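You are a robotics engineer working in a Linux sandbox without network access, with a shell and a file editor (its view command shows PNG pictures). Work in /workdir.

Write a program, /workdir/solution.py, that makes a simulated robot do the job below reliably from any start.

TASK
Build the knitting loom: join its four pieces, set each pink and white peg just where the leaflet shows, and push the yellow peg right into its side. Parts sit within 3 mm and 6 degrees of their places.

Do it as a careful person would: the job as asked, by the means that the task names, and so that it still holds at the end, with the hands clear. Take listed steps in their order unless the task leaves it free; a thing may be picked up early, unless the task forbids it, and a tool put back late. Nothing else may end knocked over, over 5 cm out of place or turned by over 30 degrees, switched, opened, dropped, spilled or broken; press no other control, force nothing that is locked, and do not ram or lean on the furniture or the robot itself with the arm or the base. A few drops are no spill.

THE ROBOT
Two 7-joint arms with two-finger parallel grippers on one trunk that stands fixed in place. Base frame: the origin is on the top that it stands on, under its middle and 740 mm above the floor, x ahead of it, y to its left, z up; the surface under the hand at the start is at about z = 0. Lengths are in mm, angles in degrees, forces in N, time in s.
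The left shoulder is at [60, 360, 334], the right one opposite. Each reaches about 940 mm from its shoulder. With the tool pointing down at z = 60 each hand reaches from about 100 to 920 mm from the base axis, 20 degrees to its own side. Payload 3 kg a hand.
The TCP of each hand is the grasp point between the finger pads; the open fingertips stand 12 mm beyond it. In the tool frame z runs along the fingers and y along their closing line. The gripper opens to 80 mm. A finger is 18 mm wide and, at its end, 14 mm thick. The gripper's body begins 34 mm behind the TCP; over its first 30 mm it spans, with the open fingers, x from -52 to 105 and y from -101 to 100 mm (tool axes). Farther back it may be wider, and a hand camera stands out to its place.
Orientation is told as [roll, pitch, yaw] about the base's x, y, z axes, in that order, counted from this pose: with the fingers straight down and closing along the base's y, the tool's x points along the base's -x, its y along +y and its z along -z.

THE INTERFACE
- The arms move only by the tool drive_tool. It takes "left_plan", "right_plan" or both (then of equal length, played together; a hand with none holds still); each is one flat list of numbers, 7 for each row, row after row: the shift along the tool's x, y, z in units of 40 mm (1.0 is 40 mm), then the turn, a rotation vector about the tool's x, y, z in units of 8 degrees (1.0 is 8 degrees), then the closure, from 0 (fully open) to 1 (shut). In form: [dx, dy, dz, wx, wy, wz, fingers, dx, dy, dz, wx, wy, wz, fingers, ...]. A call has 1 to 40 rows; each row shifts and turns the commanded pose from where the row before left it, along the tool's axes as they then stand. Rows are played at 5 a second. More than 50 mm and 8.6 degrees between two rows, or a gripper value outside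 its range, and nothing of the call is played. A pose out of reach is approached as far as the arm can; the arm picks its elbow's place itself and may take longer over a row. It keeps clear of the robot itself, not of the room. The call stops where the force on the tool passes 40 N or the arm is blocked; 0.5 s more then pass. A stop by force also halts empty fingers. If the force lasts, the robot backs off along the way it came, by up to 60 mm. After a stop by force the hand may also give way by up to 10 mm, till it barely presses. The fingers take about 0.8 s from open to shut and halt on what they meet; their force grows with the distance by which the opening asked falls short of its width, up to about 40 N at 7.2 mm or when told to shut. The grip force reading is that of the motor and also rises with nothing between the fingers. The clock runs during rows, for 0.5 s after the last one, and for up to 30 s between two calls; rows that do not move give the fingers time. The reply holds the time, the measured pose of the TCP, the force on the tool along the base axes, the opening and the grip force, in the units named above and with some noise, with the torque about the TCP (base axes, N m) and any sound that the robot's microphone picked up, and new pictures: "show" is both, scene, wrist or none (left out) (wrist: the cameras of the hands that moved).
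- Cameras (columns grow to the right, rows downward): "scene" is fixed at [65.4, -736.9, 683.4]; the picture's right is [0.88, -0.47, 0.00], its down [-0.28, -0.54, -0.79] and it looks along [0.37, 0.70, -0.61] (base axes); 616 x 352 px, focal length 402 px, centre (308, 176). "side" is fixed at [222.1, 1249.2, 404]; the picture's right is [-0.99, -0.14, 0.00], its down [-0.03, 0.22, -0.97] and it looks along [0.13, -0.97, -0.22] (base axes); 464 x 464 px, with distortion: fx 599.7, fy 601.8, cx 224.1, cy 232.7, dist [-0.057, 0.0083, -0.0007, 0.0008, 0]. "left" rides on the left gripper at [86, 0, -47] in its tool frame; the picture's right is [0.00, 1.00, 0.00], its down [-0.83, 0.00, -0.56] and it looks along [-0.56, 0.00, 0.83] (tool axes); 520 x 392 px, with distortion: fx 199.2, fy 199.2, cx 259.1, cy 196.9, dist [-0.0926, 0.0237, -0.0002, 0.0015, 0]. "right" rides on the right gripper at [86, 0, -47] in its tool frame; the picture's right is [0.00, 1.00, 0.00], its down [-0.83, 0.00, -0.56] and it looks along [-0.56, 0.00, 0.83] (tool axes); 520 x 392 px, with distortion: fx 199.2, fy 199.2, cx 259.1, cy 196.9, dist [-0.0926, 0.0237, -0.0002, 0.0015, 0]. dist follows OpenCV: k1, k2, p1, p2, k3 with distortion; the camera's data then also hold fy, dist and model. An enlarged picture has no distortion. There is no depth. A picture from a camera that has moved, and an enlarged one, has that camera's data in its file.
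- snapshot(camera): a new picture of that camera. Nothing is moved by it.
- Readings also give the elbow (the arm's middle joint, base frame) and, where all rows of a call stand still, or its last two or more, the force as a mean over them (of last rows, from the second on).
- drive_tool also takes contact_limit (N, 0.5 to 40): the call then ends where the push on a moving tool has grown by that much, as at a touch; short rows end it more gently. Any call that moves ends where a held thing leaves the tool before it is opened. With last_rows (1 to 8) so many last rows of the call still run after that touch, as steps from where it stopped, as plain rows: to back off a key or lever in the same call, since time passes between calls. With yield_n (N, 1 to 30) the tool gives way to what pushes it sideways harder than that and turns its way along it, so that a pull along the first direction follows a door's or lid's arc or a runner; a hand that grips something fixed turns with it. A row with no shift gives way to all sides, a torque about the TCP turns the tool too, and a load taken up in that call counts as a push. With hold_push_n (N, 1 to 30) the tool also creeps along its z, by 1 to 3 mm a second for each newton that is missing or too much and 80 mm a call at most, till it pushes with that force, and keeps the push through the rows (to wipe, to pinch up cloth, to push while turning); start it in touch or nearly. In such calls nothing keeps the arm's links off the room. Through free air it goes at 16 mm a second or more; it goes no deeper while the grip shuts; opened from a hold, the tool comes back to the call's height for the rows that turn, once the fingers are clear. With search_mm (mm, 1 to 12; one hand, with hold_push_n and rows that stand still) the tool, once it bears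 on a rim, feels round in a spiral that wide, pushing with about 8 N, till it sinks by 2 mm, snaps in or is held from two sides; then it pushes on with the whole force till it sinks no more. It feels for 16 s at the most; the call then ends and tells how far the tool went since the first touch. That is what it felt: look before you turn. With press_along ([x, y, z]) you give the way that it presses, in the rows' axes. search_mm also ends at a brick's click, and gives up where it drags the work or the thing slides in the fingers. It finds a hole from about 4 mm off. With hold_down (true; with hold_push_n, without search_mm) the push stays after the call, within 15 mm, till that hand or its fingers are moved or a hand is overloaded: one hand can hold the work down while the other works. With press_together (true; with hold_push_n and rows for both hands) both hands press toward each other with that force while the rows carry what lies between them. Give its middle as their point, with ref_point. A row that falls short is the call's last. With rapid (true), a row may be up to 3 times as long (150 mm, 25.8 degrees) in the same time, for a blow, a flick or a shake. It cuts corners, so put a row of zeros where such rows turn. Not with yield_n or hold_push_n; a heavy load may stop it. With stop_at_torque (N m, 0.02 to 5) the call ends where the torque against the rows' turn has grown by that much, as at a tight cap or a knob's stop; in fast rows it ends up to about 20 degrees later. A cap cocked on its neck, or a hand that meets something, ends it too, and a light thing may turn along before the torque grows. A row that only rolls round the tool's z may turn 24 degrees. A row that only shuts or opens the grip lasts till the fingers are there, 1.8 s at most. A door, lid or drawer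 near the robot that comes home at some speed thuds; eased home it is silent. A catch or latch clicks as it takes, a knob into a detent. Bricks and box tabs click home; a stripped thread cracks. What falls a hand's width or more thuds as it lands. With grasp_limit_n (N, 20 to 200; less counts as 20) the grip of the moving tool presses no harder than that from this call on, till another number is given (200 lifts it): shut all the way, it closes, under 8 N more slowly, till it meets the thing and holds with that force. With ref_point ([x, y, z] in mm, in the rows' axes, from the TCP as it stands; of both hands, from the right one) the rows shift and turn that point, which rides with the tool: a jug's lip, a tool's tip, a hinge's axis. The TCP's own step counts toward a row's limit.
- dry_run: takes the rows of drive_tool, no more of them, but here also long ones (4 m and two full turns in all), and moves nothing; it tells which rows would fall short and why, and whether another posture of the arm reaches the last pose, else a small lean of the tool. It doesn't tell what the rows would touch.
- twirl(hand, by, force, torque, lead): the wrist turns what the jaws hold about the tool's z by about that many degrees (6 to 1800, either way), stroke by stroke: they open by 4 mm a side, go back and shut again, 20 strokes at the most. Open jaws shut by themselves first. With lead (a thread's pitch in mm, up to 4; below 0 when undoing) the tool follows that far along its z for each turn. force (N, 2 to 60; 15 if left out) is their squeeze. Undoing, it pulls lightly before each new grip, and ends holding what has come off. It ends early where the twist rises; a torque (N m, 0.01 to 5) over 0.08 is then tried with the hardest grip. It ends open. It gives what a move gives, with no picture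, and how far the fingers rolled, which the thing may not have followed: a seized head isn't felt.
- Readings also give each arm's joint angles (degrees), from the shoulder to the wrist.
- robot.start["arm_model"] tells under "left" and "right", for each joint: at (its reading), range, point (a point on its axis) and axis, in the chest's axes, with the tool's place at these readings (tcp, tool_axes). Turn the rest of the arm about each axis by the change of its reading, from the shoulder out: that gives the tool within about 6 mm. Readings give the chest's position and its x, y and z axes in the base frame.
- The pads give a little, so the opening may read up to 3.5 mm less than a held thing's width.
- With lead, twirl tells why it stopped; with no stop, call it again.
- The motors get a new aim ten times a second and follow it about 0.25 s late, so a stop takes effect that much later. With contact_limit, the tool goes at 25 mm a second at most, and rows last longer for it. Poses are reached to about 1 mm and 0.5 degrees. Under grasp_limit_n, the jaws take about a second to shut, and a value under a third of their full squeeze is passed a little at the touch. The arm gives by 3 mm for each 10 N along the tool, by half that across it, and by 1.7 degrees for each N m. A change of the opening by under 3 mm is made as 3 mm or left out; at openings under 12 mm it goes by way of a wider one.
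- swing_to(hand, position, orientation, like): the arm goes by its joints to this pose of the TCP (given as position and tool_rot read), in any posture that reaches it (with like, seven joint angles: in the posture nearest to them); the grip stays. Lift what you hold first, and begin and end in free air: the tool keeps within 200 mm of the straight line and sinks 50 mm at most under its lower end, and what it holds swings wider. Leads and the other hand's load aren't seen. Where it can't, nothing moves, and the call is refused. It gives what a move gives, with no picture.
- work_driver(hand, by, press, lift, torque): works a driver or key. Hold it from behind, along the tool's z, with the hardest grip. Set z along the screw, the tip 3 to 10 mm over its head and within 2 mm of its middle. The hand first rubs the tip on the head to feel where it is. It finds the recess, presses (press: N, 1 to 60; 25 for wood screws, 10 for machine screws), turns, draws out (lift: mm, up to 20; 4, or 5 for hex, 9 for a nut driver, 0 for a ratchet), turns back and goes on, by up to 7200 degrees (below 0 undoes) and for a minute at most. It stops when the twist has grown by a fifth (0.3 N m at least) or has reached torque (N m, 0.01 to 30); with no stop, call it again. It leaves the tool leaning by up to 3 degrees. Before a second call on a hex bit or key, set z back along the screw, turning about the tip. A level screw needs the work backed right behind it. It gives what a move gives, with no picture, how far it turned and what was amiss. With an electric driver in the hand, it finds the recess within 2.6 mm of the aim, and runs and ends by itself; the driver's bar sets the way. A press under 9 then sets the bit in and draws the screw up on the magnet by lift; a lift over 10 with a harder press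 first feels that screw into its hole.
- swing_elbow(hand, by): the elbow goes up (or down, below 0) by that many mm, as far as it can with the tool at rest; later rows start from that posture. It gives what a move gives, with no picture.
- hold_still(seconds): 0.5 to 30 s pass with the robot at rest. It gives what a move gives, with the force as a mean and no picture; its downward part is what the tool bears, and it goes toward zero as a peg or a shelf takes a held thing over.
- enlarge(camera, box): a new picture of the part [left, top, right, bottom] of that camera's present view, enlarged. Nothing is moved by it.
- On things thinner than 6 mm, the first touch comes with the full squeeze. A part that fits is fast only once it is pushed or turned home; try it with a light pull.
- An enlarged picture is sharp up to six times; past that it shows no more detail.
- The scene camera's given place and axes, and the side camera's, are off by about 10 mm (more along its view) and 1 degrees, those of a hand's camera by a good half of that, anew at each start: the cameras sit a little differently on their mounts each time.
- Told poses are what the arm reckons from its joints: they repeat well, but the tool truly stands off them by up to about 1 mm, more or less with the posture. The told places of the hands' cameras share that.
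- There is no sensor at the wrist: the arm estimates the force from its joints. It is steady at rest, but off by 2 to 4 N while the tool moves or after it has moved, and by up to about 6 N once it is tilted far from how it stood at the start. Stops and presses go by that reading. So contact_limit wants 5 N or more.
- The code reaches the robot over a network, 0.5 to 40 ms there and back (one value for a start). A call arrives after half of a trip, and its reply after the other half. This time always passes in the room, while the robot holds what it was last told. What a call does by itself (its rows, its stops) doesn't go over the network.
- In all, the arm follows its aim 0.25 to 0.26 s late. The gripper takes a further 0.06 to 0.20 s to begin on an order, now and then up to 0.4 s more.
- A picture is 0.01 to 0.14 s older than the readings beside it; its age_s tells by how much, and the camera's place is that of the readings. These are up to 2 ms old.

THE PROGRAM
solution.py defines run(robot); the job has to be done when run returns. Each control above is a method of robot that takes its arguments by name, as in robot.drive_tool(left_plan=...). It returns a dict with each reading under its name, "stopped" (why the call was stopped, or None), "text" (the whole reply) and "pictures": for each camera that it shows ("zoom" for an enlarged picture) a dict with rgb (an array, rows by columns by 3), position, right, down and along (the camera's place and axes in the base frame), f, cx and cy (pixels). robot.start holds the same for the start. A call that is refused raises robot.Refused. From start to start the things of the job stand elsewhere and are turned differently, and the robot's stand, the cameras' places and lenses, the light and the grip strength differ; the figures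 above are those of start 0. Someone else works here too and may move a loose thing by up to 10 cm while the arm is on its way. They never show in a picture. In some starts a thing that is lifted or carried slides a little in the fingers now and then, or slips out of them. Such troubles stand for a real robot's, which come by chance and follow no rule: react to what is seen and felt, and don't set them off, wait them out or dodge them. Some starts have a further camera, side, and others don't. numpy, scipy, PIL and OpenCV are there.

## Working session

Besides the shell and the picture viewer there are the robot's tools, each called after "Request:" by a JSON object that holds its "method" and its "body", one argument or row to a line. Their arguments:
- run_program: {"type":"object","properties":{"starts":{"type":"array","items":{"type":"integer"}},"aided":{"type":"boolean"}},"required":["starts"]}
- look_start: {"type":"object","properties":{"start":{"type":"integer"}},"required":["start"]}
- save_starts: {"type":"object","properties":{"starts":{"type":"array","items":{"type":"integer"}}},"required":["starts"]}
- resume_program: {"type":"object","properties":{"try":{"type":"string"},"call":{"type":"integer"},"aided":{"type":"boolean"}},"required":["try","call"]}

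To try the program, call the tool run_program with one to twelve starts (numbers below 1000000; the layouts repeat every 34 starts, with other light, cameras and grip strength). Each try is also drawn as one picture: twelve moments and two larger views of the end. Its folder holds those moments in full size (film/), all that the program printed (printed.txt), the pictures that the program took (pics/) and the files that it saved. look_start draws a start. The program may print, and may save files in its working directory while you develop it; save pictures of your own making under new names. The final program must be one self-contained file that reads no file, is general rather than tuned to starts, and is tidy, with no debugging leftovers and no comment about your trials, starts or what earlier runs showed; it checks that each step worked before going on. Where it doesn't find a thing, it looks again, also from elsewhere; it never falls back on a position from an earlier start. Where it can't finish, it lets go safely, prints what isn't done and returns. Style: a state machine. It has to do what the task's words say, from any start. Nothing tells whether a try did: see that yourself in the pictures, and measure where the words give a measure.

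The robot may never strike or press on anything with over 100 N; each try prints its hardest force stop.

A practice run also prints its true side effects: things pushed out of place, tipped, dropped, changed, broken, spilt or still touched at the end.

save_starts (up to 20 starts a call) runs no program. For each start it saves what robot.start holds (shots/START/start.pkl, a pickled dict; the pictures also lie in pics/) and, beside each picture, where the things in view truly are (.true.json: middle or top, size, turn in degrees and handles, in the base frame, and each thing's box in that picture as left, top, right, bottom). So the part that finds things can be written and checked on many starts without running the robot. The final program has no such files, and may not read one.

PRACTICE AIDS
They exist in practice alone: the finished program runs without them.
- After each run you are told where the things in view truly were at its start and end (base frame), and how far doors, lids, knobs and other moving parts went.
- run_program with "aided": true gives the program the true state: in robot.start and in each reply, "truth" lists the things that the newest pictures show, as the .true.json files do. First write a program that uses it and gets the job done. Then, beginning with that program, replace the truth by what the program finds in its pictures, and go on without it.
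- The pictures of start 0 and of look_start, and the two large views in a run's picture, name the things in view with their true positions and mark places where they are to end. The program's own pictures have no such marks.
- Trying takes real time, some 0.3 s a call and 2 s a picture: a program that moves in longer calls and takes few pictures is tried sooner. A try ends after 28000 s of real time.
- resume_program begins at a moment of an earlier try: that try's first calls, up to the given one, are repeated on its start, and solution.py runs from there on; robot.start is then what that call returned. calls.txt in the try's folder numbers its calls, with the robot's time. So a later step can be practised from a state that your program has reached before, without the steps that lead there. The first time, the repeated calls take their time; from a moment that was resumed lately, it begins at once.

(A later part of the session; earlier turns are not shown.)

Request:
{"method": "run_program", "body": {
  "starts": [4,11,9,25]
}}

```text
start 4: the program ran to its end; ended at 897 s after 741 calls; force stops 0; side effects: none; picture: runs/030_start4/film.png
truly, at the start (base frame, mm): knitting loom bar middle [187.0, -614.0, 11.0], turned 130.0 degrees; knitting loom bar middle [365.0, -541.0, 11.0], turned -15.0 degrees; knitting loom bend middle [345.0, -335.0, 11.0], turned -142.0 degrees; knitting loom bend middle [354.0, -676.0, 11.0], turned 7.0 degrees; loom peg middle [114.0, -220.0, 26.0], turned 128.0 degrees; loom peg middle [288.0, -180.0, 36.0], turned -103.0 degrees; loom peg middle [341.0, -147.0, 36.0], turned -103.0 degrees; loom peg middle [330.0, -190.0, 36.0], turned -103.0 degrees; loom peg middle [383.0, -157.0, 36.0], turned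 -103.0 degrees; loom peg middle [373.0, -200.0, 36.0], turned -103.0 degrees; loom peg middle [426.0, -168.0, 36.0], turned -103.0 degrees; loom peg middle [283.0, -843.0, 36.0], turned -78.0 degrees; loom peg middle [159.0, -793.0, 26.0], turned -92.0 degrees; loom peg middle [326.0, -834.0, 36.0], turned -78.0 degrees; loom peg middle [336.0, -877.0, 36.0], turned -78.0 degrees; loom peg middle [369.0, -825.0, 36.0], turned -78.0 degrees
truly, at the end (base frame, mm): knitting loom bar middle [358.0, 60.0, 11.0], turned -73.0 degrees; knitting loom bar middle [454.0, 88.0, 11.0], turned 107.0 degrees; knitting loom bend middle [431.0, -12.0, 11.0], turned -74.0 degrees; knitting loom bend middle [380.0, 160.0, 11.0], turned 107.0 degrees; loom peg middle [428.0, 160.0, 34.0], turned 175.0 degrees; loom peg middle [472.0, 14.0, 34.0], turned -87.0 degrees; loom peg middle [454.0, 88.0, 34.0], turned -91.0 degrees; loom peg middle [369.0, 24.0, 34.0], turned -116.0 degrees; loom peg middle [417.0, -30.0, 34.0], turned -60.0 degrees; loom peg middle [347.0, 96.0, 34.0], turned -39.0 degrees; loom peg middle [358.0, 168.0, 34.0], turned -52.0 degrees; loom peg middle [453.0, -20.0, 34.0], turned 17.0 degrees; loom peg middle [465.0, 52.0, 34.0], turned 30.0 degrees; loom peg middle [340.0, 134.0, 34.0], turned 38.0 degrees; loom peg middle [383.0, -12.0, 34.0], turned 65.0 degrees; loom peg middle [395.0, 179.0, 34.0], turned 135.0 degrees
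call 60 FETCH: the purple bar is not where it was
call 329 FETCH: the pink peg is not where it was
call 683 CHECK: the pink peg is not where it was
The loom is built.
tasks 22 setbacks 3 calls 741 clock 896.7 real 970

start 11: the program ran to its end; ended at 624 s after 529 calls; force stops 0; side effects: none; picture: runs/030_start11/film.png
truly, at the start (base frame, mm): knitting loom bar middle [345.0, -493.0, 11.0], turned 168.0 degrees; knitting loom bar middle [424.0, -210.0, 11.0], turned 49.0 degrees; knitting loom bend middle [197.0, -258.0, 11.0], turned 151.0 degrees; knitting loom bend middle [353.0, -358.0, 11.0], turned 176.0 degrees; loom peg middle [267.0, -86.0, 26.0], turned -19.0 degrees; loom peg middle [326.0, -40.0, 36.0], turned -117.0 degrees; loom peg middle [385.0, -21.0, 36.0], turned -117.0 degrees; loom peg middle [366.0, -60.0, 36.0], turned -117.0 degrees; loom peg middle [425.0, -41.0, 36.0], turned -117.0 degrees; loom peg middle [383.0, -125.0, 6.0], turned 155.0 degrees; loom peg middle [464.0, -60.0, 36.0], turned -117.0 degrees; loom peg middle [126.0, -509.0, 26.0], turned -82.0 degrees; loom peg middle [132.0, -668.0, 26.0], turned 108.0 degrees; loom peg middle [313.0, -608.0, 36.0], turned -90.0 degrees; loom peg middle [361.0, -732.0, 26.0], turned -175.0 degrees; loom peg middle [357.0, -608.0, 36.0], turned -90.0 degrees
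truly, at the end (base frame, mm): knitting loom bar middle [347.0, 187.0, 11.0], turned -60.0 degrees; knitting loom bar middle [433.0, 237.0, 11.0], turned 120.0 degrees; knitting loom bend middle [345.0, 290.0, 11.0], turned 121.0 degrees; knitting loom bend middle [434.0, 134.0, 11.0], turned -59.0 degrees; loom peg middle [433.0, 237.0, 34.0], turned 43.0 degrees; loom peg middle [321.0, 292.0, 34.0], turned -94.0 degrees; loom peg middle [425.0, 113.0, 34.0], turned -92.0 degrees; loom peg middle [328.0, 220.0, 34.0], turned -126.0 degrees; loom peg middle [366.0, 154.0, 34.0], turned -101.0 degrees; loom peg middle [391.0, 302.0, 34.0], turned -161.0 degrees; loom peg middle [467.0, 169.0, 34.0], turned -105.0 degrees; loom peg middle [126.0, -509.0, 26.0], turned -82.0 degrees; loom peg middle [451.0, 204.0, 34.0], turned -125.0 degrees; loom peg middle [313.0, -608.0, 36.0], turned -90.0 degrees; loom peg middle [414.0, 270.0, 34.0], turned -57.0 degrees; loom peg middle [357.0, -608.0, 36.0], turned -90.0 degrees
call 464 FETCH: the white peg is not where it was
call 525 FETCH: the white peg is not where it was
Not done: white peg 2, white peg 3, white peg 6, white peg 7, yellow peg
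tasks 18 setbacks 2 calls 529 clock 624.0 real 713

start 9: the program ran to its end; ended at 119 s after 108 calls; force stops 0; side effects: none; picture: runs/030_start9/film.png
truly, at the start (base frame, mm): knitting loom bar middle [213.0, -254.0, 11.0], turned 132.0 degrees; knitting loom bar middle [219.0, -402.0, 11.0], turned -57.0 degrees; knitting loom bend middle [361.0, -271.0, 11.0], turned -101.0 degrees; knitting loom bend middle [415.0, -514.0, 11.0], turned -90.0 degrees; loom peg middle [66.0, -184.0, 26.0], turned 152.0 degrees; loom peg middle [281.0, -78.0, 36.0], turned -113.0 degrees; loom peg middle [338.0, -55.0, 36.0], turned -113.0 degrees; loom peg middle [321.0, -95.0, 36.0], turned -113.0 degrees; loom peg middle [379.0, -72.0, 36.0], turned -113.0 degrees; loom peg middle [361.0, -113.0, 36.0], turned -113.0 degrees; loom peg middle [419.0, -90.0, 36.0], turned -113.0 degrees; loom peg middle [246.0, -723.0, 36.0], turned -92.0 degrees; loom peg middle [107.0, -685.0, 26.0], turned 58.0 degrees; loom peg middle [237.0, -640.0, 26.0], turned -63.0 degrees; loom peg middle [288.0, -769.0, 36.0], turned -92.0 degrees; loom peg middle [334.0, -726.0, 36.0], turned -92.0 degrees
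truly, at the end (base frame, mm): knitting loom bar middle [213.0, -254.0, 11.0], turned 132.0 degrees; knitting loom bar middle [219.0, -402.0, 11.0], turned -57.0 degrees; knitting loom bend middle [361.0, -271.0, 11.0], turned -101.0 degrees; knitting loom bend middle [415.0, -514.0, 11.0], turned -90.0 degrees; loom peg middle [66.0, -184.0, 26.0], turned 152.0 degrees; loom peg middle [281.0, -78.0, 36.0], turned -113.0 degrees; loom peg middle [338.0, -55.0, 36.0], turned -113.0 degrees; loom peg middle [321.0, -95.0, 36.0], turned -113.0 degrees; loom peg middle [379.0, -72.0, 36.0], turned -113.0 degrees; loom peg middle [361.0, -113.0, 36.0], turned -113.0 degrees; loom peg middle [419.0, -90.0, 36.0], turned -113.0 degrees; loom peg middle [246.0, -723.0, 36.0], turned -92.0 degrees; loom peg middle [107.0, -685.0, 26.0], turned 58.0 degrees; loom peg middle [237.0, -640.0, 26.0], turned -63.0 degrees; loom peg middle [288.0, -769.0, 36.0], turned -92.0 degrees; loom peg middle [334.0, -726.0, 36.0], turned -92.0 degrees
call 57 CHOOSE: found no way to set the purple bar
call 108 CHOOSE: found no way to set the purple bar
Not done: purple bar, right bend, left bend, teal bar, pink peg 1, white peg 1, pink peg 2, white peg 2, pink peg 3, white peg 3, pink peg 4, white peg 4, pink peg 5, white peg 5, pink peg 6, white peg 6, pink peg 7, white peg 7, yellow peg
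tasks 0 setbacks 2 calls 108 clock 119.2 real 207

start 25: the program ran to its end; ended at 832 s after 722 calls; force stops 0; side effects: none; picture: runs/030_start25/film.png
truly, at the start (base frame, mm): knitting loom bar middle [304.0, -353.0, 11.0], turned -127.0 degrees; knitting loom bar middle [415.0, -310.0, 11.0], turned -65.0 degrees; knitting loom bend middle [334.0, -120.0, 11.0], turned -106.0 degrees; knitting loom bend middle [426.0, -745.0, 11.0], turned -72.0 degrees; loom peg middle [241.0, 89.0, 26.0], turned 153.0 degrees; loom peg middle [313.0, 12.0, 36.0], turned -90.0 degrees; loom peg middle [313.0, -32.0, 36.0], turned -90.0 degrees; loom peg middle [357.0, 12.0, 36.0], turned -90.0 degrees; loom peg middle [357.0, -32.0, 36.0], turned -90.0 degrees; loom peg middle [401.0, 12.0, 36.0], turned -90.0 degrees; loom peg middle [152.0, -593.0, 6.0], turned -76.0 degrees; loom peg middle [152.0, -719.0, 26.0], turned -125.0 degrees; loom peg middle [246.0, -586.0, 36.0], turned -79.0 degrees; loom peg middle [243.0, -682.0, 6.0], turned 5.0 degrees; loom peg middle [289.0, -578.0, 36.0], turned -79.0 degrees; loom peg middle [297.0, -621.0, 36.0], turned -79.0 degrees
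truly, at the end (base frame, mm): knitting loom bar middle [367.0, 195.0, 11.0], turned -29.0 degrees; knitting loom bar middle [416.0, 282.0, 11.0], turned -29.0 degrees; knitting loom bend middle [470.0, 194.0, 11.0], turned -30.0 degrees; knitting loom bend middle [313.0, 282.0, 11.0], turned 150.0 degrees; loom peg middle [481.0, 241.0, 34.0], turned 9.0 degrees; loom peg middle [292.0, 272.0, 34.0], turned -61.0 degrees; loom peg middle [348.0, 316.0, 34.0], turned -42.0 degrees; loom peg middle [400.0, 177.0, 34.0], turned -90.0 degrees; loom peg middle [334.0, 214.0, 34.0], turned -71.0 degrees; loom peg middle [472.0, 171.0, 34.0], turned -104.0 degrees; loom peg middle [154.0, -594.0, 6.0], turned -78.0 degrees; loom peg middle [302.0, 236.0, 34.0], turned 28.0 degrees; loom peg middle [383.0, 300.0, 34.0], turned -22.0 degrees; loom peg middle [435.0, 161.0, 34.0], turned 169.0 degrees; loom peg middle [450.0, 263.0, 34.0], turned 41.0 degrees; loom peg middle [367.0, 195.0, 34.0], turned 60.0 degrees
call 365 SEAT: the white peg is not seen in the hand
call 588 SEAT: the loom is not where it was
call 671 CHOOSE: found no way to set the white peg 6
call 722 CHOOSE: found no way to set the white peg 6
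Not done: white peg 6, yellow peg
tasks 19 setbacks 4 calls 722 clock 832.0 real 957
```

```bash
cd /workdir && python3 dev/sum.py 030
```

```text
== 030_start11

   found {'teal_f': 3, 'wood_f': 3, 'purple_f': 1, 'pink': 7, 'white': 7, 'yellow': 1} lying 1 seated 0
   site [390. 210.] -60.0
  56 purple bar r c2.2 L-0/-0 
  75 right bend l c0.2 L-0/-0 e ok 0.89
 103 teal bend>spot l c1.2 L-0/-0 
 120 left bend r c0.4 L-0/0 e ok 1.56
 154 teal bar r c0.1 L-0/-1 (gap -1.1)e ok 1.1
 179 pink peg 6 l c1.6 L45/-43 e ok 1.01
 204 pink peg 5 l c0.3 L0/-0 e ok 0.71
 230 pink peg 2 l c0.6 L-1/-0 e ok 0.26
 255 pink peg 4 l c0.6 L-1/-0 eee ok 0.58
 298 pink peg 3 l c0.6 L-0/0 e ok 0.49
 322 pink peg 1 r c0.7 L1/-0 e ok 0.42
 347 pink peg 7 r c0.6 L0/-0 e ok 0.88
 370 white peg 1 r c0.3 L0/-0 e ok 0.25
 391 white peg 5 r c0.3 L-0/-0 e ok 0.4
 418 white peg 4 r c1.4 L-0/-0 e
 441 white peg 4 r c1.1 L-0/-0  ok 2.37
 457 white peg 3 r c0.6 L-0/-0 
   !! FETCH call 458 TROUBLE the white peg is not where it was
   found {'wood_f': 3, 'teal_f': 3, 'purple_f': 1, 'pink': 7, 'white': 7, 'yellow': 1} lying 0 seated 14
 517 white peg 7 r c0.6 L-0/-0 
   !! FETCH call 519 TROUBLE the white peg is not where it was
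PARK call 527 clock 619.5 real 711
== 030_start25

   found {'teal_f': 3, 'purple_f': 1, 'wood_f': 3, 'pink': 7, 'white': 7, 'yellow': 1} lying 2 seated 0
   site [390. 240.] -30.0
  56 purple bar l c0.2 L-0/-0 
  79 right bend l c0.7 L-0/-0 e ok 0.45
 110 left bend r c0.5 L-0/0 e ok 0.59
 143 teal bar r c0.3 L-0/0 (gap 0.6)e ok 1.3
 168 pink peg 5 r c0.3 L0/-0 e ok 0.32
 193 pink peg 4 l c0.5 L0/-0 e ok 0.84
 221 pink peg 3 l c0.7 L-0/0 e ok 0.46
 245 pink peg 2 l c0.7 L-0/-0 e ok 0.44
 272 pink peg 7 r c0.6 L-0/0 e ok 0.51
 298 pink peg 6 r c0.7 L-0/0 e ok 0.74
 321 pink peg 1 r c0.6 L-0/-0 e ok 0.38
 343 white peg 7 r c3.6 L45/-43 e
   !! SEAT call 362 TROUBLE the white peg is not seen in the hand
   found {'wood_f': 3, 'purple_f': 1, 'teal_f': 3, 'pink': 7, 'white': 7, 'yellow': 1} lying 2 seated 11
 422 white peg 7 r c0.3 L0/-0 e ok 0.9
 451 white peg 2 r c2.7 L45/-43 ee ok 0.39
 497 white peg 3 r c0.3 L0/0 e ok 0.6
 522 white peg 1 r c0.7 L-0/0 e ok 0.4
 543 white peg 4 r c1.6 L1/0 e ok 0.84
 567 white peg 5 r c3.0 L15/15 e
   !! SEAT call 585 TROUBLE the loom is not where it was
   found {'wood_f': 3, 'teal_f': 3, 'purple_f': 1, 'pink': 7, 'white': 7, 'yellow': 1} lying 1 seated 16
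 645 white peg 5 r c3.9 L-16/-15 e ok 1.79
   !! CHOOSE call 671 TROUBLE found no way to set the white peg 6
   found {'wood_f': 3, 'purple_f': 1, 'teal_f': 3, 'pink': 7, 'white': 7, 'yellow': 1} lying 1 seated 17
   !! CHOOSE call 722 TROUBLE found no way to set the white peg 6
PARK call 722 clock 832.0 real 957
== 030_start4

   found {'teal_f': 3, 'wood_f': 3, 'purple_f': 1, 'pink': 7, 'white': 7, 'yellow': 1} lying 0 seated 0
   site [405.  75.] -75.0
  56 purple bar r c1.3 L15/15 
   !! FETCH call 57 TROUBLE the purple bar is not where it was
   found {'purple_f': 1, 'teal_f': 3, 'wood_f': 3, 'pink': 7, 'white': 7, 'yellow': 1} lying 0 seated 0
   site [405.  75.] -75.0
 116 purple bar r c2.0 L15/15 
 136 left bend r c0.2 L-0/-0 e ok 1.66
 166 right bend l c0.2 L-0/0 e ok 0.41
 190 teal bar r c0.1 L-0/-0 (gap 1.15)e ok 1.56
 219 pink peg 7 r c0.6 L-0/0 e ok 0.69
 244 pink peg 1 r c0.6 L0/0 e ok 0.57
 271 pink peg 3 r c0.7 L-0/0 e ok 0.34
 297 pink peg 5 r c0.6 L-0/0 e ok 0.56
 320 pink peg 6 l c0.7 L0/-0 
   !! FETCH call 323 TROUBLE the pink peg is not where it was
   found {'wood_f': 3, 'teal_f': 3, 'purple_f': 1, 'pink': 7, 'white': 7, 'yellow': 1} lying 0 seated 8
 382 pink peg 2 l c0.7 L-0/-0 e ok 0.36
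 406 pink peg 4 l c0.6 L-0/-0 e ok 0.29
 429 pink peg 6 l c2.8 L-15/-15 e ok 0.44
 457 white peg 4 r c0.3 L-0/0 e ok 0.71
 483 white peg 1 r c0.3 L0/0 e ok 0.73
 510 white peg 5 r c0.6 L0/0 e ok 1.8
 535 white peg 3 r c0.6 L0/-0 e ok 0.7
 558 white peg 7 r c0.6 L0/0 e ok 0.81
 581 white peg 2 r c0.7 L0/0 e ok 1.16
 605 white peg 6 r c0.8 L0/-0 e ok 0.36
 632 yellow peg r c3.9 L1/-1 e ok 1.45
INSPECT call 656 clock 789.5 real 874
 668 pink peg 5 r c1.0 L-0/-0 
   !! CHECK call 682 TROUBLE the pink peg is not where it was
   found {'wood_f': 3, 'teal_f': 3, 'purple_f': 1, 'pink': 7, 'white': 7, 'yellow': 1} lying 0 seated 19
INSPECT call 736 clock 864.7 real 958
PARK call 739 clock 891.1 real 968
== 030_start9

   found {'teal_f': 3, 'purple_f': 1, 'wood_f': 3, 'pink': 7, 'white': 7, 'yellow': 1} lying 0 seated 0
   site [300. 165.] 45.0
   !! CHOOSE call 57 TROUBLE found no way to set the purple bar
   found {'teal_f': 3, 'purple_f': 1, 'wood_f': 3, 'pink': 7, 'white': 7, 'yellow': 1} lying 0 seated 0
   site [315. 165.] 60.0
   !! CHOOSE call 108 TROUBLE found no way to set the purple bar
PARK call 108 clock 119.2 real 207
```

```bash
cd /workdir && wc -l src/*.py && ls dev runs | head -150
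```

```text
   111 src/00_head.py
   242 src/10_shapes.py
   275 src/20_vision.py
   326 src/30_finding.py
   172 src/40_arms.py
    86 src/50_world.py
   127 src/55_loom.py
   261 src/60_planning.py
   524 src/70_job.py
  2124 total
dev:
build.sh
cal0.pkl
cal1.pkl
cal10.pkl
cal12.pkl
cal14.pkl
cal17.pkl
cal2.pkl
cal22.pkl
cal23.pkl
cal25.pkl
cal4.pkl
cal8.pkl
cam11.pkl
clut0.pkl
clut1.pkl
clut10.pkl
clut12.pkl
clut14.pkl
clut17.pkl
clut2.pkl
clut22.pkl
clut23.pkl
clut25.pkl
clut4.pkl
clut8.pkl
data.py
dbg.py
edit.py
explib.py
fix4.py
geo.pkl
geo.py
h.py
lib.py
mont.py
o1.txt
o2.txt
paddata.pkl
r_find.sh
sol.py
sum.py
t_bev.py
t_cal.py
t_clut.py
t_col.py
t_col2.py
t_find.py
t_join.py
t_leaf.py
t_lens.py
t_pad.py
t_pad2.py
t_peg.py
t_plan.py
t_planner.py
t_rack.py
t_side.py
t_v.py
t_yel.py
t_yel2.py
tail.py
x1.py
x2.py
x3.py
x4.py
x5.py
x6.py
x7.py
y1.py
y2.py
y3.py
y4.py
y5.py
yel.pkl

runs:
003_start11
004_start11
005_start11
006_start11
007_start11
008_start11
009_start0
009_start14
009_start23
009_start4
010_start0
010_start1
010_start10
010_start12
010_start14
010_start17
010_start2
010_start22
010_start23
010_start25
010_start4
010_start8
011_start4
012_start4
013_start4
014_start4
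015_start4
016_start4
017_start4
018_start4
019_start4
020_start4
021_start4
022_start4
023_start4
024_start4
025_start4
026_start4
027_start4
028_start4
029_start11
029_start4
030_start11
030_start25
030_start4
030_start9
```

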